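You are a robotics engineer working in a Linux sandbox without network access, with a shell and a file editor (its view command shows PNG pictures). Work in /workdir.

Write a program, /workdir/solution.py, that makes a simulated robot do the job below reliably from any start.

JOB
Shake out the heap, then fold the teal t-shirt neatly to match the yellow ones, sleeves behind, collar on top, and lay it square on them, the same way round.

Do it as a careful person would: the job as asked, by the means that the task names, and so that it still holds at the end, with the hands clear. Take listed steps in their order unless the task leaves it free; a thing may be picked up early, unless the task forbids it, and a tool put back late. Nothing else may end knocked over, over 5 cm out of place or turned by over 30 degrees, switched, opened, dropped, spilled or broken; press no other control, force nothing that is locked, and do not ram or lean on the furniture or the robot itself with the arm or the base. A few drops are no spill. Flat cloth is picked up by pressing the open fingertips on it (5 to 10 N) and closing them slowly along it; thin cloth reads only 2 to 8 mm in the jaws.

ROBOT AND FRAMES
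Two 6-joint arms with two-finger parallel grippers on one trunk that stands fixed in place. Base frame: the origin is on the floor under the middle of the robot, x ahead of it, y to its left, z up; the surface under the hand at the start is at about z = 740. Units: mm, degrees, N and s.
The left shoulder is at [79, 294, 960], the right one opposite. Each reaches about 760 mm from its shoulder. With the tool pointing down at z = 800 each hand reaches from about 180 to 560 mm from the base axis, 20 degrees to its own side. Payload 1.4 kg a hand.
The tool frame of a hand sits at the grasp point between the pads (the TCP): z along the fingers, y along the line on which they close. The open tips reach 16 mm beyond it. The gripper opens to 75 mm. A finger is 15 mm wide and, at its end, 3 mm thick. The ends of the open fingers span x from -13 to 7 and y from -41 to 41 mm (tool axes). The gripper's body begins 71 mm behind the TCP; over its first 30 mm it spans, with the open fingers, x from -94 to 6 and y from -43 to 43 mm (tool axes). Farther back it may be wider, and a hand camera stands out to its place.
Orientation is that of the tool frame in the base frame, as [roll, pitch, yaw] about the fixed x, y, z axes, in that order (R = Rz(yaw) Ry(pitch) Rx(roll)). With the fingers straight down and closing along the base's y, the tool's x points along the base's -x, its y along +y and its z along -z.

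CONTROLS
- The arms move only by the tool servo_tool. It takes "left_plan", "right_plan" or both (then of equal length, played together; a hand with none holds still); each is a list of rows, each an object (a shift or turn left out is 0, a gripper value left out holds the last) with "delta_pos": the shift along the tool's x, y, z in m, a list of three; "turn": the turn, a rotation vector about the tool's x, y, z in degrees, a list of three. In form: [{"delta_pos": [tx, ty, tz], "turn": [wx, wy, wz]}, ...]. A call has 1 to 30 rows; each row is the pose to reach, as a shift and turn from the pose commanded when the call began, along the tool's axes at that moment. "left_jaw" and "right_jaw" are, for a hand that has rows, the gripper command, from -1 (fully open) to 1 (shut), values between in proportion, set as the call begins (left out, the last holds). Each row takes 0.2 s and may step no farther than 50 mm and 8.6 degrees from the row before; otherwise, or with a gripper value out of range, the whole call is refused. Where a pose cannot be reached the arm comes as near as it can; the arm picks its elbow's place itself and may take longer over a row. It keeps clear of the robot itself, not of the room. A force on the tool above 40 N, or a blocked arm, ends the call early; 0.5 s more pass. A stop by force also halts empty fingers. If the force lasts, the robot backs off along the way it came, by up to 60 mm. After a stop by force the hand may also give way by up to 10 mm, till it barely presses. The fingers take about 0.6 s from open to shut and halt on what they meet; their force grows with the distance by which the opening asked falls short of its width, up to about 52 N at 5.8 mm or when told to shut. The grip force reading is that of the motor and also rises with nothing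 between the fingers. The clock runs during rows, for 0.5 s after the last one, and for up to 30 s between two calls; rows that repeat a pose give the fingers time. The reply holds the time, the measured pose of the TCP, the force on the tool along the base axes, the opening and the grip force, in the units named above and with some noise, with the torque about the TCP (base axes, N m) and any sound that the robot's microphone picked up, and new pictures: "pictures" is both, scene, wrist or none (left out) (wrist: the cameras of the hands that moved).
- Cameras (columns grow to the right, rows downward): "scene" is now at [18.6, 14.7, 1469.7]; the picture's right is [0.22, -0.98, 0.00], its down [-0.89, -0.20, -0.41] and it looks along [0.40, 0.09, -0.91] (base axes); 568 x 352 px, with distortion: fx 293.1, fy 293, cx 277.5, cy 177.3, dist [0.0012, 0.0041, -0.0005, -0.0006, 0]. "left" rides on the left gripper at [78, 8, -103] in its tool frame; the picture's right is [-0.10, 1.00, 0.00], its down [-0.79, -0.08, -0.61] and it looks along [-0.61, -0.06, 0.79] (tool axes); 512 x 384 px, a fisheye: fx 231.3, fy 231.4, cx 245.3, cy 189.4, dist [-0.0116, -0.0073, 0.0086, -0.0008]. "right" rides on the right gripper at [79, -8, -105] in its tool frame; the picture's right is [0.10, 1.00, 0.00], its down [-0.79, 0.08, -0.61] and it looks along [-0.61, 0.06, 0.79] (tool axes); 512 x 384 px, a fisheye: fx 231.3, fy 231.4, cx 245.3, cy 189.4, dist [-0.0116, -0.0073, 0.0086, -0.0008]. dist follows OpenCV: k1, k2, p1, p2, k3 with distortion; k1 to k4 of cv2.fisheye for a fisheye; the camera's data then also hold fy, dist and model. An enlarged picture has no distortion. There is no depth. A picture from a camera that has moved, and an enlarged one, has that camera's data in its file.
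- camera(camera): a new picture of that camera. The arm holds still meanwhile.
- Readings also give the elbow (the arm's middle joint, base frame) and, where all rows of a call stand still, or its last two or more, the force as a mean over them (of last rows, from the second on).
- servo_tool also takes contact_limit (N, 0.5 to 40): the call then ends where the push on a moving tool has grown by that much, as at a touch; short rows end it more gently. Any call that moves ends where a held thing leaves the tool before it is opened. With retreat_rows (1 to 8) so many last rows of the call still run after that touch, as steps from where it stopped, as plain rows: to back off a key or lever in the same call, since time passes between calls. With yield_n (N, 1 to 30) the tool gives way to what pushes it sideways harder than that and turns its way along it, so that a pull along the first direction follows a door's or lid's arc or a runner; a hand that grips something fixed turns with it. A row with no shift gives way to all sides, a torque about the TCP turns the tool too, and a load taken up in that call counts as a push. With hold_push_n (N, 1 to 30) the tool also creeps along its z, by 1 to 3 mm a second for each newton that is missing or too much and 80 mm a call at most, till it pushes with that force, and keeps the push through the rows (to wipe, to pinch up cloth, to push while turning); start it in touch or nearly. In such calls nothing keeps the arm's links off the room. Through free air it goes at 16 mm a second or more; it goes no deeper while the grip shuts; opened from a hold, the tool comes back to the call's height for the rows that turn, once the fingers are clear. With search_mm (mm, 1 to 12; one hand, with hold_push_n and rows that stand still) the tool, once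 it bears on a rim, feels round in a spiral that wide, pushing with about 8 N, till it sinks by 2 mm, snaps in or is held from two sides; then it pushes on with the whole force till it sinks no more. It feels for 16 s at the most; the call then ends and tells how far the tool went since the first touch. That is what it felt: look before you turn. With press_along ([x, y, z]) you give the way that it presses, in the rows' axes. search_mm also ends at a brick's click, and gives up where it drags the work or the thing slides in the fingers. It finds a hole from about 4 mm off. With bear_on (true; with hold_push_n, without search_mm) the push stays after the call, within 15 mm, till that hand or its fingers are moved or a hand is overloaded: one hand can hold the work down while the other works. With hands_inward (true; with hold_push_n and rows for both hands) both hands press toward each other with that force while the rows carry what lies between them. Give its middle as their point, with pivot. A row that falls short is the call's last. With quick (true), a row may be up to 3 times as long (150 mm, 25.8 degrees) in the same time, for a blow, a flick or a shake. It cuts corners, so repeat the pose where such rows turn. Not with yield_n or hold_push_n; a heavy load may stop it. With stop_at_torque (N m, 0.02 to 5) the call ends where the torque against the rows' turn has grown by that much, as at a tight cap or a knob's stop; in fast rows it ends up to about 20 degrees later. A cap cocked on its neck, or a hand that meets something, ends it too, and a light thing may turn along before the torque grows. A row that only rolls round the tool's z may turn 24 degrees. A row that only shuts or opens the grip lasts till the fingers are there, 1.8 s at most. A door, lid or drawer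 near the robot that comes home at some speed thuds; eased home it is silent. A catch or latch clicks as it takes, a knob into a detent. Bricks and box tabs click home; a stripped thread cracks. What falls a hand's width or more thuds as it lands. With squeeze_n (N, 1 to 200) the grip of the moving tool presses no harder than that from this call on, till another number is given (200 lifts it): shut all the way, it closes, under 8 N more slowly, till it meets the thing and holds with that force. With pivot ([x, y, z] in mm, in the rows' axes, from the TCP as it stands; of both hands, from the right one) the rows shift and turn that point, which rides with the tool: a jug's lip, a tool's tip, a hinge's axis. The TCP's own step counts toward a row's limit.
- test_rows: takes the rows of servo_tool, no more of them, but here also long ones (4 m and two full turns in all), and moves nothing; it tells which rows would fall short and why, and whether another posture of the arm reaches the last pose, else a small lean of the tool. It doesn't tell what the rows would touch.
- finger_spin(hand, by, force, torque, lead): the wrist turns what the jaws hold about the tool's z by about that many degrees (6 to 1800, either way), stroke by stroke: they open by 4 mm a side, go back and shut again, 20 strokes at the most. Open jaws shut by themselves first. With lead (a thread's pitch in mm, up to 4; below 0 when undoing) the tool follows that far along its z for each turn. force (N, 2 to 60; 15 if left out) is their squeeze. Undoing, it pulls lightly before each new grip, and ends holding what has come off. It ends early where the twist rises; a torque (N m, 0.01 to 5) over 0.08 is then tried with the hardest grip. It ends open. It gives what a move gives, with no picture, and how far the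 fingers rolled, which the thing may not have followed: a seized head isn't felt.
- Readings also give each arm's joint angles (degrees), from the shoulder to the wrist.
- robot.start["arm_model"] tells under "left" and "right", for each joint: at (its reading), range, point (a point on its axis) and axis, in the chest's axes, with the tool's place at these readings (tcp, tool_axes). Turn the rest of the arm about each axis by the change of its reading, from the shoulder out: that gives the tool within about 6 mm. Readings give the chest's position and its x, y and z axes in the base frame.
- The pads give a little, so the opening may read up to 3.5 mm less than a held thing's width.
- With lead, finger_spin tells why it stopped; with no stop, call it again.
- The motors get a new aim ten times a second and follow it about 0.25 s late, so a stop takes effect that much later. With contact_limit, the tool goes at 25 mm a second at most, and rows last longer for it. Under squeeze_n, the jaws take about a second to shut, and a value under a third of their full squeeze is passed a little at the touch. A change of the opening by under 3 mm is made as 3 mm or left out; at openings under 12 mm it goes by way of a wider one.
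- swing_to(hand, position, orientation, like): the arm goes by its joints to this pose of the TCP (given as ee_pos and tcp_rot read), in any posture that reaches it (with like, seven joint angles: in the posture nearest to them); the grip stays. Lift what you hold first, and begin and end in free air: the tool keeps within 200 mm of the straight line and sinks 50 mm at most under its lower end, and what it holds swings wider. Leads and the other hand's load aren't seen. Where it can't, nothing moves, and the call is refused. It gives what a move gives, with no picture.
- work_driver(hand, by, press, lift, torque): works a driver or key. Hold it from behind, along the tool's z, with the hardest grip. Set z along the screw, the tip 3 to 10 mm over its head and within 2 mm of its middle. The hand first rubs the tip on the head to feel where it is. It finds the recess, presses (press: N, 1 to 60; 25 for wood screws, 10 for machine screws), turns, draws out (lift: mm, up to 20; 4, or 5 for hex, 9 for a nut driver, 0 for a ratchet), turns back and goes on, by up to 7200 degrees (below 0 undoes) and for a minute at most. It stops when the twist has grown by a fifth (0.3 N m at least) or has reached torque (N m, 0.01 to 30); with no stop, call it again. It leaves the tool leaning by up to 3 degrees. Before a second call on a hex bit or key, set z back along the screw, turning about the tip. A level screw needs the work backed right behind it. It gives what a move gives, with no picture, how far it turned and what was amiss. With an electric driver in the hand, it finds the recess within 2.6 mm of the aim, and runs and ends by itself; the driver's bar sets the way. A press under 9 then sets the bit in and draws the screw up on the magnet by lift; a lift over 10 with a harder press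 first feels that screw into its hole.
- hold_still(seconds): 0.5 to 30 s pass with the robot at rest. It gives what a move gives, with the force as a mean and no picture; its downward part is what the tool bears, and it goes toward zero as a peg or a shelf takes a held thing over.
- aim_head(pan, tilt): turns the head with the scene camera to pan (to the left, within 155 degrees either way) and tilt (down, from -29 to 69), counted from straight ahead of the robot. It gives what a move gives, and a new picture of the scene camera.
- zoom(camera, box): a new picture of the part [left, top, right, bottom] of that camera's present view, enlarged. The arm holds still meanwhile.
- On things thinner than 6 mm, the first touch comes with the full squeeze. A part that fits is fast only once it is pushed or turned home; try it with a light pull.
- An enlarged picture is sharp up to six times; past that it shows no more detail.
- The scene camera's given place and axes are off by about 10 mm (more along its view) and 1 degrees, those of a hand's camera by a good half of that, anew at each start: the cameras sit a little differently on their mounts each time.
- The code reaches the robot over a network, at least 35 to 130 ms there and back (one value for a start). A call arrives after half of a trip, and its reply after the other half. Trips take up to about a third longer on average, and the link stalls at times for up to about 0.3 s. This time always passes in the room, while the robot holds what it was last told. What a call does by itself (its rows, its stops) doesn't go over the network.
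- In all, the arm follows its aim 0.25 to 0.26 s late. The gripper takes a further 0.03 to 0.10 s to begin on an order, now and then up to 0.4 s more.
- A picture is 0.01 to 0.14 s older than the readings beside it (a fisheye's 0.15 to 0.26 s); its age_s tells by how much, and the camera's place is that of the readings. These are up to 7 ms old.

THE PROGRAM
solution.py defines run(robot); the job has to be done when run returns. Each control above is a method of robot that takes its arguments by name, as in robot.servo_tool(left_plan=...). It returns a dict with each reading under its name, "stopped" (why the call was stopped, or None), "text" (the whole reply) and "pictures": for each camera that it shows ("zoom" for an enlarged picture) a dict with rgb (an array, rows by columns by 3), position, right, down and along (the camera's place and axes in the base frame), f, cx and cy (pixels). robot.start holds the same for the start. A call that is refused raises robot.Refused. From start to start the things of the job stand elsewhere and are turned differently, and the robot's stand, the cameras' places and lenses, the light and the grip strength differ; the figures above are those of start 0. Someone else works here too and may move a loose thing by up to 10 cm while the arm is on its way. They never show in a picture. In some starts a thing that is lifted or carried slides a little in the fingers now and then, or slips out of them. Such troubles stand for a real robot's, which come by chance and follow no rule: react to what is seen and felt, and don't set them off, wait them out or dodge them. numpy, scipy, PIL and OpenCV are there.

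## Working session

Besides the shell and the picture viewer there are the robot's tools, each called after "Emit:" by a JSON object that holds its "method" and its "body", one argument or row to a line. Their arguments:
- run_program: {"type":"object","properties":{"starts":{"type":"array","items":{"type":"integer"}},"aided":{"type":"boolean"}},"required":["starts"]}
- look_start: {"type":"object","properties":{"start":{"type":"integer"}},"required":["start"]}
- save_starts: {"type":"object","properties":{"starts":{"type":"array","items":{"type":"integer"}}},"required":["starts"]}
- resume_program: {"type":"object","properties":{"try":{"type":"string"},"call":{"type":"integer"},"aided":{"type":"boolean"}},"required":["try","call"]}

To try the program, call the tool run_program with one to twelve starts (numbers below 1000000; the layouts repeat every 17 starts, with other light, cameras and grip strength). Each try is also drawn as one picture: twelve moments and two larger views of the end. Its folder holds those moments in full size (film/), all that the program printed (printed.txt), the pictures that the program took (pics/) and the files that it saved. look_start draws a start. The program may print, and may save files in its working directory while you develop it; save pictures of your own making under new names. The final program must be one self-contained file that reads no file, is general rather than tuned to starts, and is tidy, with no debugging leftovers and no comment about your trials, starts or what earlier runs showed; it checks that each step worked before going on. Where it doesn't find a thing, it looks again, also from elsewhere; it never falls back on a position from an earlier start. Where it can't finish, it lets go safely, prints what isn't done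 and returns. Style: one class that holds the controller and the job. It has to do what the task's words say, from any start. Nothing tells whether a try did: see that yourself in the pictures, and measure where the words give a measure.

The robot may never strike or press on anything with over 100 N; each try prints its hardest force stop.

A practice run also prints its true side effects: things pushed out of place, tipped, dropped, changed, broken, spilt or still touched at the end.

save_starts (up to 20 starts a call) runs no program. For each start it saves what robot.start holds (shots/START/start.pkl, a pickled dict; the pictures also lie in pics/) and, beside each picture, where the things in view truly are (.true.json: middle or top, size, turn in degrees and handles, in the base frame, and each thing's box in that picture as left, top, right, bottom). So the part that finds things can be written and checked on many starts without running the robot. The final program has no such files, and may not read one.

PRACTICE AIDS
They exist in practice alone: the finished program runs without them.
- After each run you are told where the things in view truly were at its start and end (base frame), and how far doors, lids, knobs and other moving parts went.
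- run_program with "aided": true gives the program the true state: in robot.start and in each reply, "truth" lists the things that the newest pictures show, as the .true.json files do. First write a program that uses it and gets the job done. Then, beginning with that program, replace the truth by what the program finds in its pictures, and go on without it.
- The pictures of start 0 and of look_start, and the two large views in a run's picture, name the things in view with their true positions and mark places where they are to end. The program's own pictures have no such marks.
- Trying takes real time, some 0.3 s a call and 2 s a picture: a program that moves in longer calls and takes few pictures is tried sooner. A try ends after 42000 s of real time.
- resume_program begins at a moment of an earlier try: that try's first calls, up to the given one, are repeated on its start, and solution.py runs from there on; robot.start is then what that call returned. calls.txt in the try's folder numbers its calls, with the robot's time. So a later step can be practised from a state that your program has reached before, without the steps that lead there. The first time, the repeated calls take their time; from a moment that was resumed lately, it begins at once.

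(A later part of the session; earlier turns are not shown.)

```bash
cd /workdir/f; cat c_see.py
```

```text
    # ------------------------------------------------------------------ seeing

    def calibrate_head(self):
        """Find how the head camera sits on its mount from the edges of the robot's own base plate."""
        corners = np.array([[PLATE_FRONT, -PLATE_HALF, PLATE_TOP], [PLATE_FRONT, PLATE_HALF, PLATE_TOP],
                            [PLATE_BACK, PLATE_HALF, PLATE_TOP], [PLATE_BACK, -PLATE_HALF, PLATE_TOP]])
        sides = [(corners[i], corners[(i + 1) % 4], n) for i, n in enumerate((90, 40, 90, 40))]
        rim = np.vstack([np.linspace(a, b, n + 2)[1:-1] for a, b, n in sides])
        forward = np.vstack([np.tile((b - a) / length_of(b - a), (n, 1)) for a, b, n in sides])

        def edge_points(view, reach):
            pixels = project(view, rim)
            along = project(view, rim + forward) - pixels
            normal = along[:, ::-1] * [-1, 1] / length_of(along)[:, None]
            offsets = np.arange(-reach - 3, reach + 3.1, 0.25)
            probe = (pixels[:, None] + normal[:, None] * offsets[:, None]).astype(np.float32)
            green = cv2.GaussianBlur(view["rgb"][..., 1].astype(np.float32), (0, 0), 0.7)
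            line = cv2.remap(green, probe[..., 0], probe[..., 1], cv2.INTER_CUBIC, borderMode=cv2.BORDER_REPLICATE)
            rise = (line[:, 16:-8] - line[:, 8:-16]) * (line[:, 24:] > 1.5 * line[:, :-24] + 10)
            best = rise.argmax(1)
            found = pixels + normal * offsets[12 + best][:, None]
            good = (rise.max(1) > 12) & (best > 0) & (best < rise.shape[1] - 1)
            good &= ((found > 5) & (found < np.array(green.shape[::-1]) - 6)).all(1)
            return view, rim[good], found[good], normal[good]

        def misfit(mount, seen):
            gaps = [((project(mounted(view, mount), points) - found) * normal).sum(1)
                    for view, points, found, normal in seen]
            return np.concatenate(gaps + [0.3 * mount / [1, 1, 1, 10, 10, 15]])

        pictures = []
        for glances in (((-35, 64), (45, 64), (8, 69)), ((-60, 69), (70, 69), (0, 69))):
            for pan, tilt in glances:
                self.reply = self.robot.aim_head(pan=pan, tilt=tilt)
                pictures.append(self.reply["pictures"]["scene"])
            mount = np.zeros(6)
            for reach in (26, 12, 5, 2):
                seen = [edge_points(mounted(picture, mount), reach) for picture in pictures]
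                fit = least_squares(misfit, mount, args=(seen,), loss="cauchy", f_scale=reach / 6,
                                    x_scale=[1, 1, 1, 10, 10, 10])
                mount = fit.x
            if (np.abs(fit.fun) < 0.7).sum() >= 120:
                self.mounts["scene"], self.head = mount, mounted(pictures[-1], mount)
                return
        raise RuntimeError("the base plate was not seen well enough to calibrate the head camera")

    def calibrate_hand(self, hand):
        """Find how a hand's camera sits on its mount from where it sees the open fingertips."""
        picture, (tip, rot) = self.robot.camera(camera=hand)["pictures"][hand], self.measured(hand)
        half = self.reply[hand + "_width"] / 2 + 1.5
        corners = np.array([tip + rot @ [10.0, side * half, -1.0] for side in (-1, 1)])
        shade = np.log(picture["rgb"].max(-1).astype(np.float32) + 10)
        found = []
        for side, (u, v) in zip((-1, 1), project(mounted(picture, np.zeros(6)), corners).astype(int)):
            wedge = np.array([[-2, 0], [2, 0], [15, 18], [-4.5, 18]]) * [side, 1] + [16, 8]
            pattern = cv2.fillPoly(np.ones((25 * 4, 33 * 4), np.float32), [np.int32(wedge * 4 + 2)], 0)
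            pattern = cv2.GaussianBlur(cv2.resize(pattern, (33, 25), interpolation=cv2.INTER_AREA), (0, 0), 0.7)
            score = cv2.matchTemplate(shade[v - 45:v + 55, u - 50:u + 50], pattern, cv2.TM_CCOEFF_NORMED)
            if score.max() < 0.7:
                return
            peak = np.maximum(score - score.max() + 0.02, 0)
            found.append(np.array(ndimage.center_of_mass(peak))[::-1] + [u - 50 + 16, v - 45 + 8])

        def misfit(mount):
            gaps = project(mounted(picture, mount), corners) - found
            return np.r_[gaps.ravel(), 0.5 * mount / [0.6, 0.6, 0.6, 6, 6, 6]]

        fit = least_squares(misfit, np.zeros(6))
        if fit.cost < 4:
            self.mounts[hand] = fit.x

    def find_table(self):
        """The table's far, right and near edges, as offsets along its own axes."""
        depths, sides = np.arange(60.0, 860, 2), np.arange(-520.0, 560, 2)

        def slopes(angle):
            flat = np.stack(np.meshgrid(depths, sides, indexing="ij"), -1) @ axes_of(angle).T
            colour = sample(self.head, at(flat, 0)).astype(np.float32) + 1
            bare = (colour.min(-1) > 0.62 * colour.max(-1)) & (colour.max(-1) > 40) & (flat[..., 0] > 195)
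            bare = cv2.erode(bare.astype(np.uint8), np.ones((9, 9), np.uint8))
            gray = cv2.GaussianBlur(np.log(colour[..., 0]), (0, 0), 1.0)
            return bare, [np.clip(slope, -0.015, 0.015) * bare for slope in np.gradient(gray)]

        def far_edge(angle):
            darker = -slopes(angle)[1][0][:, sides > -200].mean(1) * (depths > 520)
            return darker.max(), angle, depths[darker.argmax()]

        angle = max(far_edge(a) for a in np.arange(-30, 31, 2.0))[1]
        _, angle, self.table_far = max(far_edge(a) for a in angle + np.arange(-1.5, 1.6, 0.5))
        self.table_axes, (bare, (deeper, leftward)) = axes_of(angle), slopes(angle)
        top = (depths > self.table_far - 380) & (depths < self.table_far - 10)
        self.table_right = sides[(leftward[top].mean(0) * (sides < 50)).argmax()]
        within = sides > self.table_right
        front = np.abs(deeper[:, within]).sum(1) / (bare[:, within].sum(1) + 60)
        front *= (depths < self.table_far - 480) & (depths > self.table_far - 540)
        self.table_near = depths[front.argmax()] if front.max() > 0.004 else self.table_far - 520

    def on_table(self):
        depth, side = np.moveaxis(MAP @ self.table_axes, -1, 0)
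        return (depth > self.table_near - 30) & (depth < self.table_far + 5) & (side > self.table_right - 60)

    def face(self, spot):
        """Turn the head to a spot on the table."""
        tilt = np.degrees(np.arctan2(self.head["eye"][2] - TABLE, length_of(spot)))
        self.reply = self.robot.aim_head(pan=round(heading(spot)), tilt=round(min(tilt + 4, 69)))
        self.head = mounted(self.reply["pictures"]["scene"], self.mounts["scene"])

    def cloth_cells(self, rgb):
        return ndimage.binary_fill_holes(largest(teal(rgb) & self.on_table()))

    def pile_cells(self, rgb):
        return ndimage.binary_fill_holes(largest(yellow(rgb) & self.on_table() & ~self.cloth_cells(rgb)))

    def search(self, name, cells_of, height, spot):
        """The cells of the map that show a thing; the head looks at the spot first, then all over the table."""
        for index, place in enumerate((spot, np.array([330.0, 520.0]), np.array([400.0, -200.0]))):
            if index:
                self.park(place)
            self.face(place)
            cells = cells_of(sample(self.head, at(MAP, height)))
            if area_of(cells) > 5000:
                return cells
        raise RuntimeError(f"the {name} is not in view")

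    def enlarge(self, points):
        """An enlarged picture from the head camera that shows these points."""
        pixels, size = project(self.head, points), np.array(self.head["rgb"].shape[1::-1])
        low, high = np.clip(pixels.min(0), 0, size - 20), np.clip(pixels.max(0), 20, size)
        reply = self.robot.zoom(camera="scene", box=[int(edge) for edge in (*low, *high)])
        return mounted(reply["pictures"]["zoom"], self.mounts["scene"])

    def hidden_cells(self, height):
        """The cells of the map that the base plate and the left arm hide from the head."""
        eye = self.head["eye"]
        over = MAP + (eye[:2] - MAP) * (PLATE_TOP - TABLE - height) / (eye[2] - TABLE - height)
        hidden = (over[..., 0] < PLATE_FRONT + 3) & (np.abs(over[..., 1]) < PLATE_HALF + 3)
        for middle, radius in zip(*self.shadows("left", *self.command["left"], height)):
            hidden |= length_of(MAP - middle) < radius
        return hidden

    def top_view(self, low, high, height):
        """The table between two corners as seen from above, on the map's grid, and which cells are hidden."""
        view = self.enlarge(at([(x, y) for x in (low[0], high[0]) for y in (low[1], high[1])], height))
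        rgb = sample(view, at(MAP, height))
        return rgb, self.hidden_cells(height) | (rgb.max(-1) == 0)

    def see_cloth(self, height=2.0, spot=AHEAD):
        """The teal cloth from above: its colours, its cells and the points of its visible outline."""
        rough = MAP[self.search("teal t-shirt", self.cloth_cells, height, spot)]
        if rough[:, 1].max() > 430:
            self.park(rough.mean(0))
            rough = MAP[self.search("teal t-shirt", self.cloth_cells, height, rough.mean(0))]
        rgb, hidden = self.top_view(rough.min(0) - 25, rough.max(0) + 25, height)
        cells = ndimage.binary_dilation(self.cloth_cells(rgb), np.ones((3, 3)))
        if area_of(cells & ~hidden) < 3000:
            raise RuntimeError("the teal t-shirt is hidden")
        self.rim_distance = CELL * (ndimage.distance_transform_edt(~cells) - ndimage.distance_transform_edt(cells))
        self.bare = (self.rim_distance > 12) & self.on_table() & ~self.hidden_cells(height)
        return rgb, cells, rim_of(cells, hidden)

    @staticmethod
    def find_print(rgb, cells):
        """The pose of the shirt's chest by its print, and the marks that were seen (pattern, base); or None."""
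        inner = ndimage.binary_erosion(cells, iterations=3)
        moon = largest(yellow(rgb) & inner)
        if area_of(moon) < 1100:
            return None
        red = rgb[..., 0].astype(float)
        white = (red > 2.2 * np.median(red[inner]) + 15) & inner & ~ndimage.binary_dilation(moon, iterations=2)
        labels, count = ndimage.label(white)
        stars = np.array([MAP[labels == i].mean(0) for i in range(1, count + 1) if 45 < area_of(labels == i) < 450])
        centre, marks = MAP[moon].mean(0), None
        for star in stars:
            angle = heading(star - centre) - heading(PRINT[1] - PRINT[0])
            gaps = length_of((centre + (PRINT[1:] - PRINT[0]) @ axes_of(angle).T)[:, None] - stars)
            seen = gaps.min(1) < 14
            if seen[0] and seen.sum() > (1 if marks is None else len(marks[0]) - 1):
                marks = PRINT[np.r_[True, seen]], np.vstack([centre, stars[gaps.argmin(1)[seen]]])
        if marks is None:
            return None
        own, found = ((points - points.mean(0)) @ [1, 1j] for points in marks)
        angle = np.angle(np.vdot(own, found), deg=True)
        return np.r_[marks[1].mean(0) + axes_of(angle) @ (MIDDLE - marks[0].mean(0)), angle, 0, 0], marks

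    def match_outline(self):
        """The pose in which the most of the pattern's outline runs along the cloth's."""
        def features(distance):
            near = np.exp(-((distance / 12) ** 2)) / (4 * CELL)
            return np.dstack([*(near * slope for slope in np.gradient(distance)), 0.35 * (distance < 0)])

        cloth = np.pad(features(self.rim_distance[::4, ::4]), ((52, 52), (52, 52), (0, 0))).astype(np.float32)
        grid = np.stack(np.meshgrid(*[np.arange(-52, 53) * 4 * CELL] * 2, indexing="ij"), -1)
        matches = []
        for angle in range(-180, 180, 5):
            distance = outside(PATTERN, grid.reshape(-1, 2) @ axes_of(angle) + MIDDLE).reshape(grid.shape[:2])
            score = cv2.matchTemplate(cloth, features(distance).astype(np.float32), cv2.TM_CCORR)
            matches.append((score.max(), *MAP[::4, ::4].reshape(-1, 2)[score.argmax()], angle, 0, 0))
        return np.array(max(matches)[1:])

    @staticmethod
    def fit_shirt(rim, pose, marks=None, halved=False):
        """Fit the pattern to the outline and to the marks of the print.

        Returns the pose, how far each point of the outline lies outside the pattern and, for a
        halved shirt, the crease's u at the right and the left edge of the chest.
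        """
        own, found = np.zeros((2, 0, 2)) if marks is None else marks
        start = np.r_[pose, [np.percentile(to_pattern(pose, rim)[:, 0], 10)] * (2 if halved else 0)]

        def gaps(values):
            points = to_pattern(values[:5], rim)
            beyond = outside(PATTERN, points)
            if halved:
                crease = values[5] + (values[6] - values[5]) * (points[:, 1] / PILE_HALF[1] + 1) / 2
                beyond = np.maximum(beyond, crease - points[:, 0])
            return beyond

        def misfit(values, scale):
            return np.r_[np.arctan(gaps(values) / scale) * (40 / len(rim)) ** 0.5, values[3:5] / 2.5,
                         (to_base(values[:5], own) - found).ravel() / 4, (values[5:] - start[5:]) / 100]

        values = start
        for scale in (12.0, 4.0):
            values = least_squares(misfit, values, args=(scale,)).x
        return values[:5], gaps(values), values[5:]

    def locate(self, hand, height):
        """How the fingertips truly lie against their reading: a shift and a turn, or None if it can't be told.

        The cloth's outline in the hand's picture is matched to the head camera's last map of it.
        """
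        view, tip = mounted(self.reply["pictures"][hand], self.mounts[hand]), self.measured(hand)[0]
        cloth = ndimage.binary_fill_holes(ndimage.binary_opening(teal(view["rgb"]), np.ones((5, 5))))
        red = cv2.GaussianBlur(view["rgb"][..., 0].astype(np.float32), (0, 0), 0.8)
        rows, columns = (index[::3] for index in np.nonzero(cloth & ~ndimage.binary_erosion(cloth)))
        if len(rows) < 40:
            return None
        slopes = np.gradient(cv2.GaussianBlur(cloth.astype(np.float32), (0, 0), 2))
        inward = np.stack([slope[rows, columns] for slope in slopes[::-1]], 1)
        inward /= length_of(inward)[:, None] + 1e-6
        pixels, offsets = np.c_[columns, rows], np.arange(-3, 6.1, 0.5)
        probe = (pixels[:, None] - inward[:, None] * offsets[:, None]).astype(np.float32)
        line = cv2.remap(red, probe[..., 0], probe[..., 1], cv2.INTER_LINEAR)
        rise = np.maximum(np.gradient(line, axis=1), 0) ** 2 + 1e-6
        pixels = pixels - inward * ((rise * offsets).sum(1) / rise.sum(1))[:, None]
        rays = fisheye_rays(view, pixels[line[:, -1] > 1.5 * line[:, 0] + 25])
        rays = rays[rays[:, 2] < -0.25]
        if len(rays) < 40:
            return None

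        def gaps(error):
            turn = Rotation.from_rotvec(error[3:], degrees=True)
            eye, seen = tip + error[:3] + turn.apply(view["eye"] - tip), turn.apply(rays)
            reach = (TABLE + height - eye[2]) / np.minimum(seen[:, 2], -0.05)
            return read_map(self.rim_distance, eye[:2] + seen[:, :2] * reach[:, None]) / (1 + (reach / 300) ** 2)

        def misfit(error, scale):
            return np.r_[np.arctan(gaps(error) / scale) * (30 / len(rays)) ** 0.5, error / [7, 7, 4, 2.5, 2.5, 3]]

        error = np.zeros(6)
        for scale in (8.0, 3.0, 1.5):
            error = least_squares(misfit, error, args=(scale,), x_scale=[3, 3, 3, 1, 1, 1]).x
        if (np.abs(gaps(error)) < 2.5).mean() < 0.4 or length_of(error[:3]) > 30:
            return None
        return error[:3], Rotation.from_rotvec(error[3:], degrees=True).as_matrix()
```

```bash
cd /workdir/f; cat d_cloth.py
```

```text
    # ------------------------------------------------------------------ handling cloth

    def give(self, hand, force):
        """The shift and turn that must be commanded beyond a touch for the soft arm to press down so hard."""
        model, tip = self.arm_model[hand], self.measured(hand)[0]
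        rot, origin, columns = np.eye(3), np.array(self.reply["chest position"], float), []
        changes = np.subtract(self.reply[hand + "_joint angles"], model["at"])
        for change, point, axis in zip(changes, model["point"], model["axis"]):
            if any(axis):
                columns.append(np.r_[np.cross(rot @ axis, tip - origin - rot @ point), rot @ axis])
                turn = Rotation.from_rotvec(np.multiply(axis, change), degrees=True).as_matrix()
                origin, rot = origin + rot @ (point - turn @ point), rot @ turn
        jacobian = np.array(columns).T
        motion = jacobian @ (JOINT_GIVE * jacobian[2] * -force)
        return motion[:3], Rotation.from_rotvec(motion[3:]).as_matrix()

    def take_aim(self, goals, height):
        """From just above their goals, see where the hands truly are; returns the goals as the arms will read them."""
        aims = {}
        for hand, (tip, rot) in goals.items():
            seen = self.locate(hand, height)
            if seen is not None:
                self.errors[hand] = seen[0]
                slope = (seen[1] @ self.measured(hand)[1])[2, 1]
                turn = np.cross(rot[:, 1], UP) * np.clip(rot[2, 1] - slope, -0.07, 0.07)
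                level = Rotation.from_rotvec(turn).as_matrix() @ rot
                if posture(hand, tip, level[None])[0][0] > 1:
                    rot = level
            aims[hand] = tip - self.errors[hand], rot
        return aims

    def pinch(self, aims, opening):
        """Press the open fingertips on the cloth and close them along it; a hand that misses tries again."""
        for attempt in range(3):
            for rise in (10.0, 2.0):
                routes = {hand: [(tip + rise * UP + (self.command[hand][0] - self.measured(hand)[0]) * [1, 1, 0], rot)]
                          for hand, (tip, rot) in aims.items()}
                self.move(routes, step=25, opening=opening)
            for hand, (tip, rot) in aims.items():
                shift, turn = self.give(hand, 9 + 3 * attempt)
                lag = np.clip(self.measured(hand)[0][2] - tip[2] - 2, 0, 20)
                routes[hand] = [(self.command[hand][0] - lag * UP + shift, turn @ rot)]
            self.move(routes, step=10)
            self.holding.update(aims)
            self.jaws(aims, 0)
            self.move({hand: [(tip + 2 * UP, rot)] for hand, (tip, rot) in aims.items()}, step=25)
            aims = {hand: aim for hand, aim in aims.items() if not self.holds(hand)}
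            if not aims:
                return
            opening += 8
            self.move({hand: [(tip + 25 * UP, rot)] for hand, (tip, rot) in aims.items()}, opening=opening)
        raise RuntimeError("the fingers closed on nothing")

    def pick_up(self, poses, opening, height):
        """Follow a plan's approach and pinch the cloth where it ends; returns the rest of the plan."""
        self.lifts += 1
        self.move({hand: route[:3] for hand, route in poses.items()}, opening=opening, rest=2, pictures="both")
        self.head = mounted(self.reply["pictures"]["scene"], self.mounts["scene"])
        if area_of(largest(teal(sample(self.head, at(MAP, height))) & self.bare)) > 2500:
            raise RuntimeError("the t-shirt was moved while the hands were on their way")
        self.pinch(self.take_aim({hand: route[3] for hand, route in poses.items()}, height), opening)
        self.stack = None
        return {hand: route[4:] for hand, route in poses.items()}

    def check_hold(self):
        if not all(self.holds(hand) for hand in self.holding):
            raise RuntimeError("the cloth slipped out of the fingers")

    def carry(self, poses):
        self.move({hand: [(tip - self.errors[hand], rot) for tip, rot in route] for hand, route in poses.items()}, 30)
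        self.check_hold()

    def shake(self, stroke):
        held = {hand: self.command[hand] for hand in self.holding}
        shares = (1, 0, 1, 0, 1, 0, 0)
        self.play({hand: [(tip + s * stroke * UP, rot) for s in shares] for hand, (tip, rot) in held.items()}, quick=True)
        self.check_hold()

    def put_down(self, poses):
        """Lead the cloth along a plan, let go of it and follow the plan's retreat."""
        self.carry({hand: route[:-3] for hand, route in poses.items()})
        self.jaws(poses, 35)
        self.holding.clear()
        self.let_go_at = np.mean([self.command[hand][0][:2] for hand in poses], axis=0)
        self.move({hand: [(route[-3][0] - self.errors[hand], route[-3][1]), *route[-2:]] for hand, route in poses.items()})
        self.park()

    @staticmethod
    def lay_path(end, course, top):
        """The places and heights through which a grip lays cloth of about this length out behind itself."""
        shares = ((1, 1.03), (0.9, 0.88), (0.62, 0.62), (0.35, 0.37), (0.12, 0.14))
        return [(end - back * top * unit(course), up * top) for back, up in shares] + [(end, 9.0)]

    # ------------------------------------------------------------------ shaking out

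    def misplaced(self, points):
        """How far points of the cloth would lie off the table, under the base plate or on the pile."""
        depth, side = np.moveaxis(points @ self.table_axes, -1, 0)
        on_pile = (PILE_HALF + 15 - np.abs(to_own(self.pile, points))).min(-1)
        off = [self.table_near + 20 - depth, depth - self.table_far + 20, self.table_right + 35 - side]
        return np.max([*off, 195 - points[..., 0], points[..., 1] - self.home[1] - 150, on_pile], axis=0).clip(0)

    def choose_lay(self, offsets, drape, courses, penalties):
        """Where hanging cloth is best laid out: the place where the grips' middle ends, and the course to it.

        drape is the cloth's outline as it hangs (across, down), and offsets are the grips' places across.
        """
        top = drape[:, 1].max() + 12
        ends = MAP[80:390:12, 140:640:16].reshape(-1, 2)
        options = []
        for course, penalty in zip(courses, penalties):
            points = ends[:, None] + (drape[:, ::-1] * [-1, 1]) @ axes_of(course).T
            cost = penalty + 6 * self.misplaced(points).mean(1) + 0.1 * length_of(points.mean(1) - [410, 20])
            for hand, offset in offsets.items():
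                for height in (0, top):
                    tips = ends + axes_of(course) @ [-height, offset]
                    reach = np.interp(height, [250, 420, 540], [640, 570, 440])
                    beyond = [length_of(tips - SHOULDER[hand][:2]) - reach, 215 - tips[:, 0],
                              tips @ self.table_axes[:, 0] - self.table_far + 45]
                    cost += 3 * np.max(beyond, axis=0).clip(0) + (height == 0) * self.misplaced(tips)
            options.append((cost.min(), ends[cost.argmin()], course))
        return min(options, key=lambda option: option[0])

    def spread(self, drape, senses=(1, -1)):
        """Lay the hanging cloth out on the free part of the table.

        One hand goes along the table; two go away from the robot (sense 1) or toward it (-1).
        """
        tips = {hand: self.command[hand][0] + self.errors[hand] for hand in sorted(self.holding)}
        middle, both = np.mean(list(tips.values()), axis=0), len(tips) > 1
        half, turns = length_of(next(iter(tips.values())) - middle), np.arange(-50, 51, 10.0)
        options = []
        for sense in senses:
            straight = 90 * (both - sense)
            offsets = {hand: sense * SIDE[hand] * half for hand in tips}
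            cost, end, course = self.choose_lay(offsets, drape * [sense, 1], straight + turns, (turns / 10) ** 2)
            options.append((cost, end, course, (course - straight) * both))
        _, end, course, turn = min(options, key=lambda option: option[0])
        path = [(place, turn, height) for place, height in self.lay_path(end, course, drape[:, 1].max() + 12)]
        path.insert(0, ((middle[:2] + path[0][0]) / 2, turn / 2, path[0][2]))
        tracks = {hand: self.retreat(hand, self.loose_track(path, SIDE[hand] * half)) for hand in tips}
        self.put_down(self.plan(tracks)[0])

    @staticmethod
    def loose_track(path, offset):
        """A grip's track, so far to the left of a path of (middle, turn, height), with its orientation left free."""
        return [way(at(middle + offset * unit(turn + 90), height), turn + 90, tilt_play=35, roll_play=35)
                for middle, turn, height in path]

    def plan_lift(self, grips, top):
        """Plan to pinch the cloth at these places and to let it hang in front of the robot."""
        first = np.mean(list(grips.values()), axis=0)
        across = grips["left"] - grips["right"] if len(grips) > 1 else np.zeros(2)
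        turn, half = wrap(heading(across) - 90) * (len(grips) > 1), length_of(across) / 2
        hanging = np.array([400.0, 90.0 * np.mean([SIDE[hand] for hand in grips])])
        path = [(first + (hanging - first) * s, turn * (1 - s), height)
                for s, height in ((0, 90), (0.2, 0.5 * top), (0.6, 0.8 * top), (1, top))]
        tracks = {}
        for hand, grip in grips.items():
            level = PILE_HEIGHT * (np.abs(to_own(self.pile, grip)) < PILE_HALF + 10).all()
            tracks[hand] = self.approach(hand, [way(at(grip, level), turn + 90, 40 if half else None, roll_play=1),
                                                *self.loose_track(path, SIDE[hand] * 1.015 * half)])
        return self.plan(tracks)

    def lift_and_shake(self, poses):
        self.carry(self.pick_up(poses, 32, 2.0))
        self.shake(-80)

    def print_faces_robot(self):
        """Whether the head sees the print on the t-shirt that hangs between the hands."""
        left, right = (self.command[hand][0] for hand in HANDS)
        self.face((left + right)[:2] * 0.75)
        sheet = np.linspace(left, right, 150) - np.arange(0, left[2] - TABLE, 2.0)[:, None, None] * UP
        rgb = sample(self.enlarge(sheet.reshape(-1, 3)), sheet)
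        cloth = ndimage.binary_closing(teal(rgb), iterations=14)
        return largest(yellow(rgb) & cloth).sum() > 100

    def ends_of(self, cells):
        """Places to pinch just inside the two ends of the cloth; first the one that was not last let go of."""
        points = MAP[cells & (MAP[..., 0] > 195)]
        hull = cv2.convexHull(points.astype(np.float32))[:, 0]
        spans = length_of(hull[:, None] - hull)
        tips = hull[list(np.unravel_index(spans.argmax(), spans.shape))]
        ends = [points[length_of(points - tip) < 36].mean(0) for tip in tips]
        return ends if self.let_go_at is None else sorted(ends, key=lambda end: -length_of(end - self.let_go_at))

    def draw_out(self, ends):
        """Hang the cloth from one end and lay it out at length; a corner of the shirt then trails at the other."""
        options = []
        for index, end in enumerate(ends):
            for hand in HANDS:
                poses, cost = self.plan_lift({hand: end}, CONE[:, 1].max() + 12)
                options.append((cost + 60 * index * (self.let_go_at is not None) + 20 * (hand == "right"), poses))
        self.lift_and_shake(min(options, key=lambda option: option[0])[1])
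        self.spread(CONE)

    def stretch_out(self, ends):
        """Hang the cloth from both ends, which leaves it with a single fold."""
        grips = dict(zip(HANDS, sorted(ends, key=lambda end: -end[1])))
        half = length_of(ends[0] - ends[1]) / 2 + 20
        drape = along_outline(np.array([[-half, 0], [half, 0], [140, 320], [-140, 320]]), 80)
        self.lift_and_shake(self.plan_lift(grips, drape[:, 1].max() + 12)[0])
        self.spread(drape)

    def corner_gap(self, pose, grip):
        """How far the cloth's outline is from the pattern's near a point of the pattern."""
        outline = along_outline(PATTERN, 10)
        near = to_base(pose, outline[length_of(outline - grip) < 65])
        return np.minimum(np.abs(read_map(self.rim_distance, near)), 35).mean()

    def open_out(self, pose):
        """Hang the shirt from two neighbouring corners and lay it face up; False if no two lie free."""
        corners = [HEM_GRIP, SHOULDER_GRIP, SHOULDER_GRIP * [1, -1], HEM_GRIP * [1, -1]]
        inner, options = MAP[self.rim_distance < -16], []
        for first, second in zip(corners, corners[1:] + corners[:1]):
            gap = max(self.corner_gap(pose, first), self.corner_gap(pose, second))
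            for left, right in ((first, second), (second, first)) if gap < 14 else ():
                grips = {hand: inner[length_of(inner - to_base(pose, corner)).argmin()]
                         for hand, corner in zip(HANDS, (left, right))}
                if grips["left"][1] < grips["right"][1] - 80:
                    continue
                axes = axes_of(heading(left - right))
                axes[:, 1] *= np.sign((MIDDLE - left) @ axes[:, 1])
                drape = (along_outline(PATTERN, 60) - (left + right) / 2) @ axes
                poses, cost = self.plan_lift(grips, drape[:, 1].max() + 12)
                if cost < 200:
                    options.append((cost + 8 * gap + 80 * (left[0] != right[0]), poses, drape))
        if options:
            _, poses, drape = min(options, key=lambda option: option[0])
            self.lift_and_shake(poses)
            self.spread(drape, [1 if self.print_faces_robot() else -1])
        return bool(options)

    def turn_shirt(self, pose):
        """Drag the open shirt round by two opposite corners, toward where it is easily halved."""
        turn = np.clip(wrap(40 - pose[2]), -85, 85)
        outline = along_outline(PATTERN, 60)
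        goals = [np.r_[x, y, pose[2] + turn, pose[3:]] for x in (400, 420, 440) for y in range(-80, 61, 20)]
        goal = min(goals, key=lambda goal: self.misplaced(to_base(goal, outline)).mean() + 0.02 * goal[1])
        corners = np.array([[375, 135], [45, -125]]) * [1, np.copysign(1, turn)]
        stages, plans = list(zip(np.linspace(pose, goal, 7), (0, 10, 10, 10, 10, 10, 4))), []
        for hands in (HANDS, HANDS[::-1]):
            plans.append(self.plan_visit({
                hand: [way(at(to_base(stage, corner), height), stage[2], roll_play=20 if height else 1)
                       for stage, height in stages] for hand, corner in zip(hands, corners)}))
        self.put_down(self.pick_up(min(plans, key=lambda plan: plan[1])[0], 30, 2.0))

    def shake_out(self):
        """Shake the shirt out till it lies open and face up within reach; returns the plan for halving it."""
        openings = 0
        while self.lifts < MOST_LIFTS:
            rgb, cells, rim = self.see_cloth()
            share = area_of(cells) / AREA
            if share > 0.56:
                found = self.find_print(rgb, cells)
                pose = self.fit_shirt(rim, *(found or [self.match_outline()]))[0]
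                gaps = [self.corner_gap(pose, grip * [1, side]) for grip in (HEM_GRIP, WAIST_GRIP - [50, 0])
                        for side in (1, -1)]
                if found and share > 0.82 and max(gaps) < 10:
                    poses, cost = self.plan_halving(pose)
                    if cost < 160:
                        return poses
                    self.turn_shirt(pose)
                    continue
                openings += 1
                if openings % 4 and self.open_out(pose):
                    continue
            ends = self.ends_of(cells)
            if share <= 0.56 and length_of(ends[0] - ends[1]) > 430:
                self.stretch_out(ends)
            else:
                self.draw_out(ends)
                self.return_pile()
        raise RuntimeError("the t-shirt would not lie open")
```

```bash
cd /workdir/f; cat e_pile.py g_job.py
```

```text
    # ------------------------------------------------------------------ the pile

    @staticmethod
    def fit_pile(rgb, cells, hidden):
        """The middle of the top yellow shirt and the heading of its collar, and the share of its outline that fits."""
        rim, seen = rim_of(cells, hidden), MAP[cells][::40]
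        arcs = [96, 0] - np.arange(48, 78, 2.0)[:, None, None] * unit(np.linspace(-55, 55, 23))

        def misfit(pose, scale):
            beyond = np.maximum(outside(PILE, to_own(pose, seen)) - 10, 0)
            return np.r_[np.arctan(outside(PILE, to_own(pose, rim)) / scale), beyond / 20]

        def collar(pose):
            shade = np.median(read_map(np.log(rgb[..., 0] + 5.0), arcs @ axes_of(pose[2]).T + pose[:2]), axis=1)
            return ((shade[:-6] + shade[6:]) / 2 - shade[3:-3]).max()

        fits = []
        for angle in range(-180, 180, 45):
            pose = np.r_[seen.mean(0) + 10 * unit(angle), angle]
            for scale in (15.0, 4.0):
                fit = least_squares(misfit, pose, args=(scale,), max_nfev=15)
                pose = fit.x
            fits.append((fit.cost / (len(rim) + 1) - 3 * collar(pose), pose[0], pose[1], wrap(pose[2])))
        pose = np.array(min(fits)[1:])
        return pose, (np.abs(outside(PILE, to_own(pose, rim))) < 6).sum() * 3 * CELL / 700

    def see_pile(self, spot):
        """Find the bare pile, which is expected near a spot."""
        for _ in range(2):
            spot = MAP[self.search("yellow pile", self.pile_cells, PILE_HEIGHT - 4, spot)].mean(0)
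            self.park(spot)
            self.face(spot)
            rgb, hidden = self.top_view(spot - 190, spot + 190, PILE_HEIGHT - 4)
            cells = self.pile_cells(rgb)
            pile, share = self.fit_pile(rgb, cells, hidden | teal(rgb)) if cells.any() else (None, 0)
            if share > 0.4:
                self.pile = pile
                return
        raise RuntimeError("the yellow pile was not seen clearly")

    def see_stack(self, expected):
        """Find the pile by the outline of the t-shirt that lies on it."""
        self.park(expected[:2])
        rim = self.see_cloth(STACK_HEIGHT, expected[:2])[2]

        def misfit(pile, scale):
            gaps = outside(self.stack, to_own(pile, rim))
            return np.r_[np.arctan(gaps / scale), np.maximum(gaps - 10, 0) / 15, (pile - expected) / [25, 25, 10]]

        self.pile = expected
        for scale in (20.0, 5.0):
            self.pile = least_squares(misfit, self.pile, args=(scale,)).x

    def slide_pile(self, goal):
        """Slide the bare pile with the left hand's open fingertips pressed lightly on its middle."""
        change = np.r_[goal[:2] - self.pile[:2], wrap(goal[2] - self.pile[2])]
        change[:2] += 22 * unit(heading(change)) + [9, 0]  # the soft arm trails its command
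        stages = np.linspace(self.pile, self.pile + change, 2 + int(length_of(change[:2]) / 70))
        track = [way(at(pile[:2] - 5 * unit(pile[2]), PILE_HEIGHT + 1), pile[2], None, 0, 15, 1) for pile in stages]
        poses = self.plan_visit({"left": track})[0]["left"]
        self.move({"left": poses[:3]}, opening=75, pictures="scene")
        self.head = mounted(self.reply["pictures"]["scene"], self.mounts["scene"])
        seen = MAP[self.pile_cells(sample(self.head, at(MAP, PILE_HEIGHT - 15)))]
        if area_of(outside(PILE, to_own(self.pile, seen)) > 35) > 1500:
            raise RuntimeError("the pile was moved while the hand was on its way")
        self.move({"left": poses[3:4]}, step=12)
        shift, turn = self.give("left", 7)
        shift -= np.clip(self.measured("left")[0][2] - poses[3][0][2], 0, 10) * UP
        pressed = [(tip + shift, turn @ rot) for tip, rot in poses[3:-3]]
        self.move({"left": pressed[:1]}, step=6)
        self.move({"left": pressed[1:]}, step=22)
        tip = self.measured("left")[0]
        self.move({"left": [(tip + 5 * UP, poses[-4][1]), (tip + 60 * UP, poses[-3][1])]})
        self.park(goal[:2])
        self.see_pile(goal[:2])

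    @staticmethod
    def pushed(pile, course, length, turn):
        """Where the pile gets to when it is pushed so far on that course in its own axes, turning evenly."""
        shift = unit(pile[..., 2] + course + turn / 2) * np.asarray(length)[..., None]
        return pile + np.stack(np.broadcast_arrays(shift[..., 0], shift[..., 1], turn), -1)

    def pushes_toward(self, pile, goal, side):
        """Pushes from one side, one for each bend: their courses, lengths and turns, and what they leave undone."""
        pile, bends = pile[..., None, :], np.linspace(-0.18, 0.18, 13)
        way_home = goal[:2] - pile[..., :2]
        wished = wrap(heading(way_home) - pile[..., 2] - side - bends * length_of(way_home) / 2)
        slant = np.clip(wished, -MOST_SLANT, MOST_SLANT)
        length = np.maximum(length_of(way_home) * np.cos(np.radians(wished - slant)), 15)
        miss = self.pushed(pile, side + slant, length, bends * length) - goal
        left = np.hypot(length_of(miss[..., :2]), 1.2 * wrap(miss[..., 2]))
        return side + slant, length, bends * length, left + 150 * bends**2 + (slant / 8 + 10 * bends) ** 2

    def best_pushes(self, pile, goal):
        """For each side, the push that leaves the least undone, perhaps after one more from the right side."""
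        pushes = []
        for side, effort in ((90, 0), (0, 18), (180, 25), (270, 18)):
            courses, lengths, turns, left = self.pushes_toward(pile, goal, side)
            best = left.argmin()
            pushes.append((left[best] + effort, side, courses[best], lengths[best], turns[best]))
            if side % 180 == 0:
                lengths = np.arange(20, 200, 10.0)
                left = self.pushes_toward(self.pushed(pile, side, lengths, 0), goal, 90)[3].min(1) + 0.03 * lengths
                pushes.append((left.min() + effort + 5, side, side, lengths[left.argmin()], 0))
        return sorted(pushes)

    def plan_push(self, side, course, length, turn):
        """Plan a push with both fingertips of the left hand low on the pile's side, or a short one with shut jaws."""
        depth = PILE_HALF[side // 90 % 2] + 10
        offset = np.clip(-depth * np.tan(np.radians(course - side)) - 8000 * np.radians(turn) / length, -50, 50)
        plans = []
        for facing, tilt, roll, opening in ((180, -15, 0, 75), (0, 45, 0, 75), (-90, 0, 25, 0))[:2 + (length < 135)]:
            track, shares = [], np.linspace(0, 1, 2 + int(length / 60))[1:]
            for share, back, height in [(0, 28, 6), (0, 10, 18), *((share, 0, 18) for share in shares), (1, 30, 22)]:
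                pile = self.pushed(self.pile, course, share * (length + (8 if opening else 16)), share * turn)
                tip, yaw = at(pile[:2] + axes_of(pile[2] + side) @ [-depth - back, offset], height), pile[2] + side + facing
                track.append(way(tip, yaw, 3, tilt, 8, 4, 360) if opening else way(tip, yaw, 15, tilt, 20, 6, roll=roll))
            poses, cost = self.plan_visit({"left": track})
            plans.append((cost + 10 * (not opening), poses["left"], opening))
        return min(plans, key=lambda plan: plan[0])

    def push_pile(self, goal):
        """Push the pile toward the goal by its side, below the t-shirt that lies on it."""
        options = []
        for left, side, *push in self.best_pushes(self.pile, goal):
            if not options or left < min(option[0] for option in options):
                cost, poses, opening = self.plan_push(side, *push)
                options.append((left + max(cost - 60, 0) / 2, poses, opening, self.pushed(self.pile, *push)))
        _, poses, opening, end = min(options, key=lambda option: option[0])
        self.move({"left": poses[:3]}, opening=opening)
        self.move({"left": poses[3:4]}, step=15)
        high = self.measured("left")[0][2] - TABLE - 14
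        if high > 0:
            self.move({"left": [(poses[3][0] - min(high, 15) * UP, poses[3][1])]})
        self.move({"left": poses[4:5]}, step=8)
        self.move({"left": poses[5:-4]}, step=20)
        self.move({"left": poses[-4:-2]})
        self.see_stack(end)

    def pile_at(self, goal, distance, angle):
        return length_of(self.pile[:2] - goal[:2]) < distance and abs(wrap(self.pile[2] - goal[2])) < angle

    def fetch_pile(self, shirt):
        """Slide the pile next to the halved shirt, where both hands reach it and one push can take it back."""
        def cost(stage):
            turning = max(abs(wrap(stage[2] - self.home[2])) - 0.18 * length_of(stage[:2] - self.home[:2]), 0)
            awkward = 0.1 * abs(stage[0] - 440) + 0.4 * abs(stage[2] - 17)
            return self.best_pushes(stage, self.home)[0][0] + 0.5 * turning + awkward

        stages = [np.array([x, shirt[1] + 392, angle]) for x in (415, 440, 465) for angle in (9, 17, 25)]
        untouched = self.pile is self.home
        self.see_pile(self.pile[:2])
        if untouched:
            self.home = self.pile
        stage = min(stages, key=cost)
        for _ in range(3):
            if not self.pile_at(stage, 28, 14):
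                self.slide_pile(stage)
        self.park()

    def return_pile(self):
        for _ in range(5):
            if self.pile_at(self.home, 25, 17):
                break
            if self.stack is None:
                self.see_pile(self.pile[:2])
                self.slide_pile(self.home)
            else:
                self.push_pile(self.home)
        self.park()

    # ------------------------------------------------------------------ folding

    def plan_halving(self, pose):
        """Plan to lift the open shirt along its waist and to lay it down with the lower half underneath."""
        edge = (self.table_right + 120 - 375 * self.table_axes[0, 1]) / self.table_axes[1, 1]
        goal = np.array([375, max(-130, edge - 90), 55, 0, 0])
        first, end = to_base(pose, WAIST_GRIP * [1, 0]), to_base(goal, WAIST_GRIP * [1, 0])
        lay, turn = self.lay_path(end, goal[2] + 180, 250), wrap(pose[2] - goal[2])
        path = [(first, turn, height) for height in (70, 160, 250)]
        path += [(first + (lay[0][0] - first) * s, turn * (1 - s), 260) for s in (1 / 3, 2 / 3)]
        path += [(place, 0, height) for place, height in lay]
        tracks = {}
        for hand in HANDS:
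            tracks[hand] = [way(at(to_base(pose, WAIST_GRIP * [1, SIDE[hand]]), 0), pose[2] + 90, 6, roll_play=1)]
            for place, turn, height in path:
                across = goal[2] + turn + 90
                tip = at(place + SIDE[hand] * (WAIST_GRIP[1] + 3) * unit(across), height)
                tracks[hand].append(way(tip, across, 12, roll_play=40 if height > 20 else 12))
        return self.plan_visit(tracks)

    def halve(self, poses):
        poses = self.pick_up(poses, 30, 2.0)
        self.carry({hand: route[:3] for hand, route in poses.items()})
        self.shake(60)
        self.put_down({hand: route[3:] for hand, route in poses.items()})

    def see_halved(self):
        """The shirt's pose and its crease, if it lies halved with its chest on top; else None."""
        rgb, cells, rim = self.see_cloth(4.0)
        found = self.find_print(rgb, cells)
        if found is None or not 0.43 < area_of(cells) / AREA < 0.62:
            return None
        pose, gaps, crease = self.fit_shirt(rim, *found, halved=True)
        return (pose, crease) if np.abs(crease - MIDDLE[0]).max() < 18 and gaps.max() < 40 else None

    def lay_on_pile(self, pose, crease):
        """Lift the halved shirt along its left crease and lay it to and fro on the pile, so both sides end underneath."""
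        ends = {"right": crease[1] + 20, "left": FAR_GRIP}
        middle = np.mean(list(ends.values()))
        first, pile = to_base(pose, (middle, SIDE_CREASE)), self.pile
        lay = []
        for across, height, share in TO_AND_FRO:
            corner = pile[:2] + axes_of(pile[2]) @ [middle - crease.mean() + NEAR_EDGE + LEAD * share, -PILE_HALF[1]]
            place = corner + (across + PILE_HALF[1]) * unit(pile[2] + 90 + TWIST * share)
            lay.append((place, pile[2] + TWIST * share + LAST_TWIST * (1 - share), PILE_HEIGHT + height))
        start, turn = lay[0][0], wrap(lay[0][1] - pose[2])
        path = [(first, pose[2], height) for height in (70, 180, 320)]
        path += [(first + (start - first) * s, pose[2] + turn * s, 380) for s in (1 / 3, 2 / 3)]
        tracks = {}
        for hand, tilt in (("right", 18), ("left", -12)):
            tracks[hand] = [way(at(to_base(pose, (ends[hand], SIDE_CREASE)), 1), pose[2], 8, tilt, 5, 1)]
            for place, angle, height in path + lay:
                tip = at(place + (ends[hand] - middle + STRETCH * SIDE[hand]) * unit(angle), height)
                tracks[hand].append(way(tip, angle, 12, tilt + 7, 12, 40 if height > PILE_HEIGHT + 30 else 20))
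        poses, cost = self.plan_visit(tracks)
        if cost > 250:
            raise RuntimeError("the hands cannot both reach the pile")
        self.put_down(self.pick_up(poses, 60, 4.0))

    def faults(self):
        """What is amiss with the t-shirt on the pile."""
        rgb, cells, rim = self.see_cloth(STACK_HEIGHT, self.pile[:2])
        outline = to_own(self.pile, rim)
        low, high = np.percentile(outline, [10, 90], axis=0)
        faults = []
        if max(np.abs(low + PILE_HALF).max(), np.abs(high - PILE_HALF).max()) > 28:
            faults.append("its edges do not meet the pile's")
        if max((low - outline.min(0)).max(), (outline.max(0) - high).max()) > 28:
            faults.append("a part of it sticks out")
        if area_of(yellow(rgb) & ndimage.binary_erosion(cells, iterations=3)) < 900:
            faults.append("its chest does not lie open on top")
        if (np.abs(outline) < PILE_HALF + 45).all():
            self.stack = outline[::2]
        return faults

    # ------------------------------------------------------------------ the job

    def get_ready(self):
        self.jaws(HANDS, 75)
        for hand in HANDS:
            self.calibrate_hand(hand)
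        self.park()
        self.calibrate_head()
        self.find_table()
        self.see_pile(np.array([400.0, 400.0]))
        self.home = self.pile
        self.park()

    def fold_and_lay(self):
        """One go at the job, from however the t-shirt lies; returns what is amiss with the result."""
        halved = self.see_halved()
        if halved is None:
            self.halve(self.shake_out())
            halved = self.see_halved()
        if halved is not None:
            self.fetch_pile(halved[0])
            halved = self.see_halved()
        if halved is None:
            raise RuntimeError("the t-shirt does not lie evenly halved")
        self.lay_on_pile(*halved)
        return self.faults()

    def let_go(self):
        """After a trouble: lay down what a hand still holds in the air, open the jaws and take the hands aside."""
        aloft = [hand for hand in sorted(self.holding) if self.holds(hand) and self.command[hand][0][2] > TABLE + 70]
        others, self.holding = [hand for hand in HANDS if hand not in aloft[:1]], set(aloft[:1])
        self.jaws(others, 45)
        self.park(hands=others)
        if aloft:
            self.spread(CONE)

    def job(self):
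        faults = ["it is not folded"]
        for goes_left in range(MOST_GOES, -2, -1):
            try:
                if self.home is None:
                    self.get_ready()
                else:
                    self.let_go()
                if faults and goes_left > 0 and self.lifts < MOST_LIFTS:
                    faults = ["it is not folded"]
                    faults = self.fold_and_lay()
                self.return_pile()
                if not faults or goes_left <= 1 or self.lifts > MOST_LIFTS - 8:
                    break
                print("Folding the t-shirt anew:", "; ".join(faults))
            except (RuntimeError, self.robot.Refused) as trouble:
                print("Trouble:", trouble)
        if self.home is not None and not self.pile_at(self.home, 40, 25):
            faults.append("the pile is not back in its place")
        print("Not done with the t-shirt: " + "; ".join(faults) if faults else "The t-shirt lies folded on the pile.")


def run(robot):
    ShirtFolder(robot).job()
```

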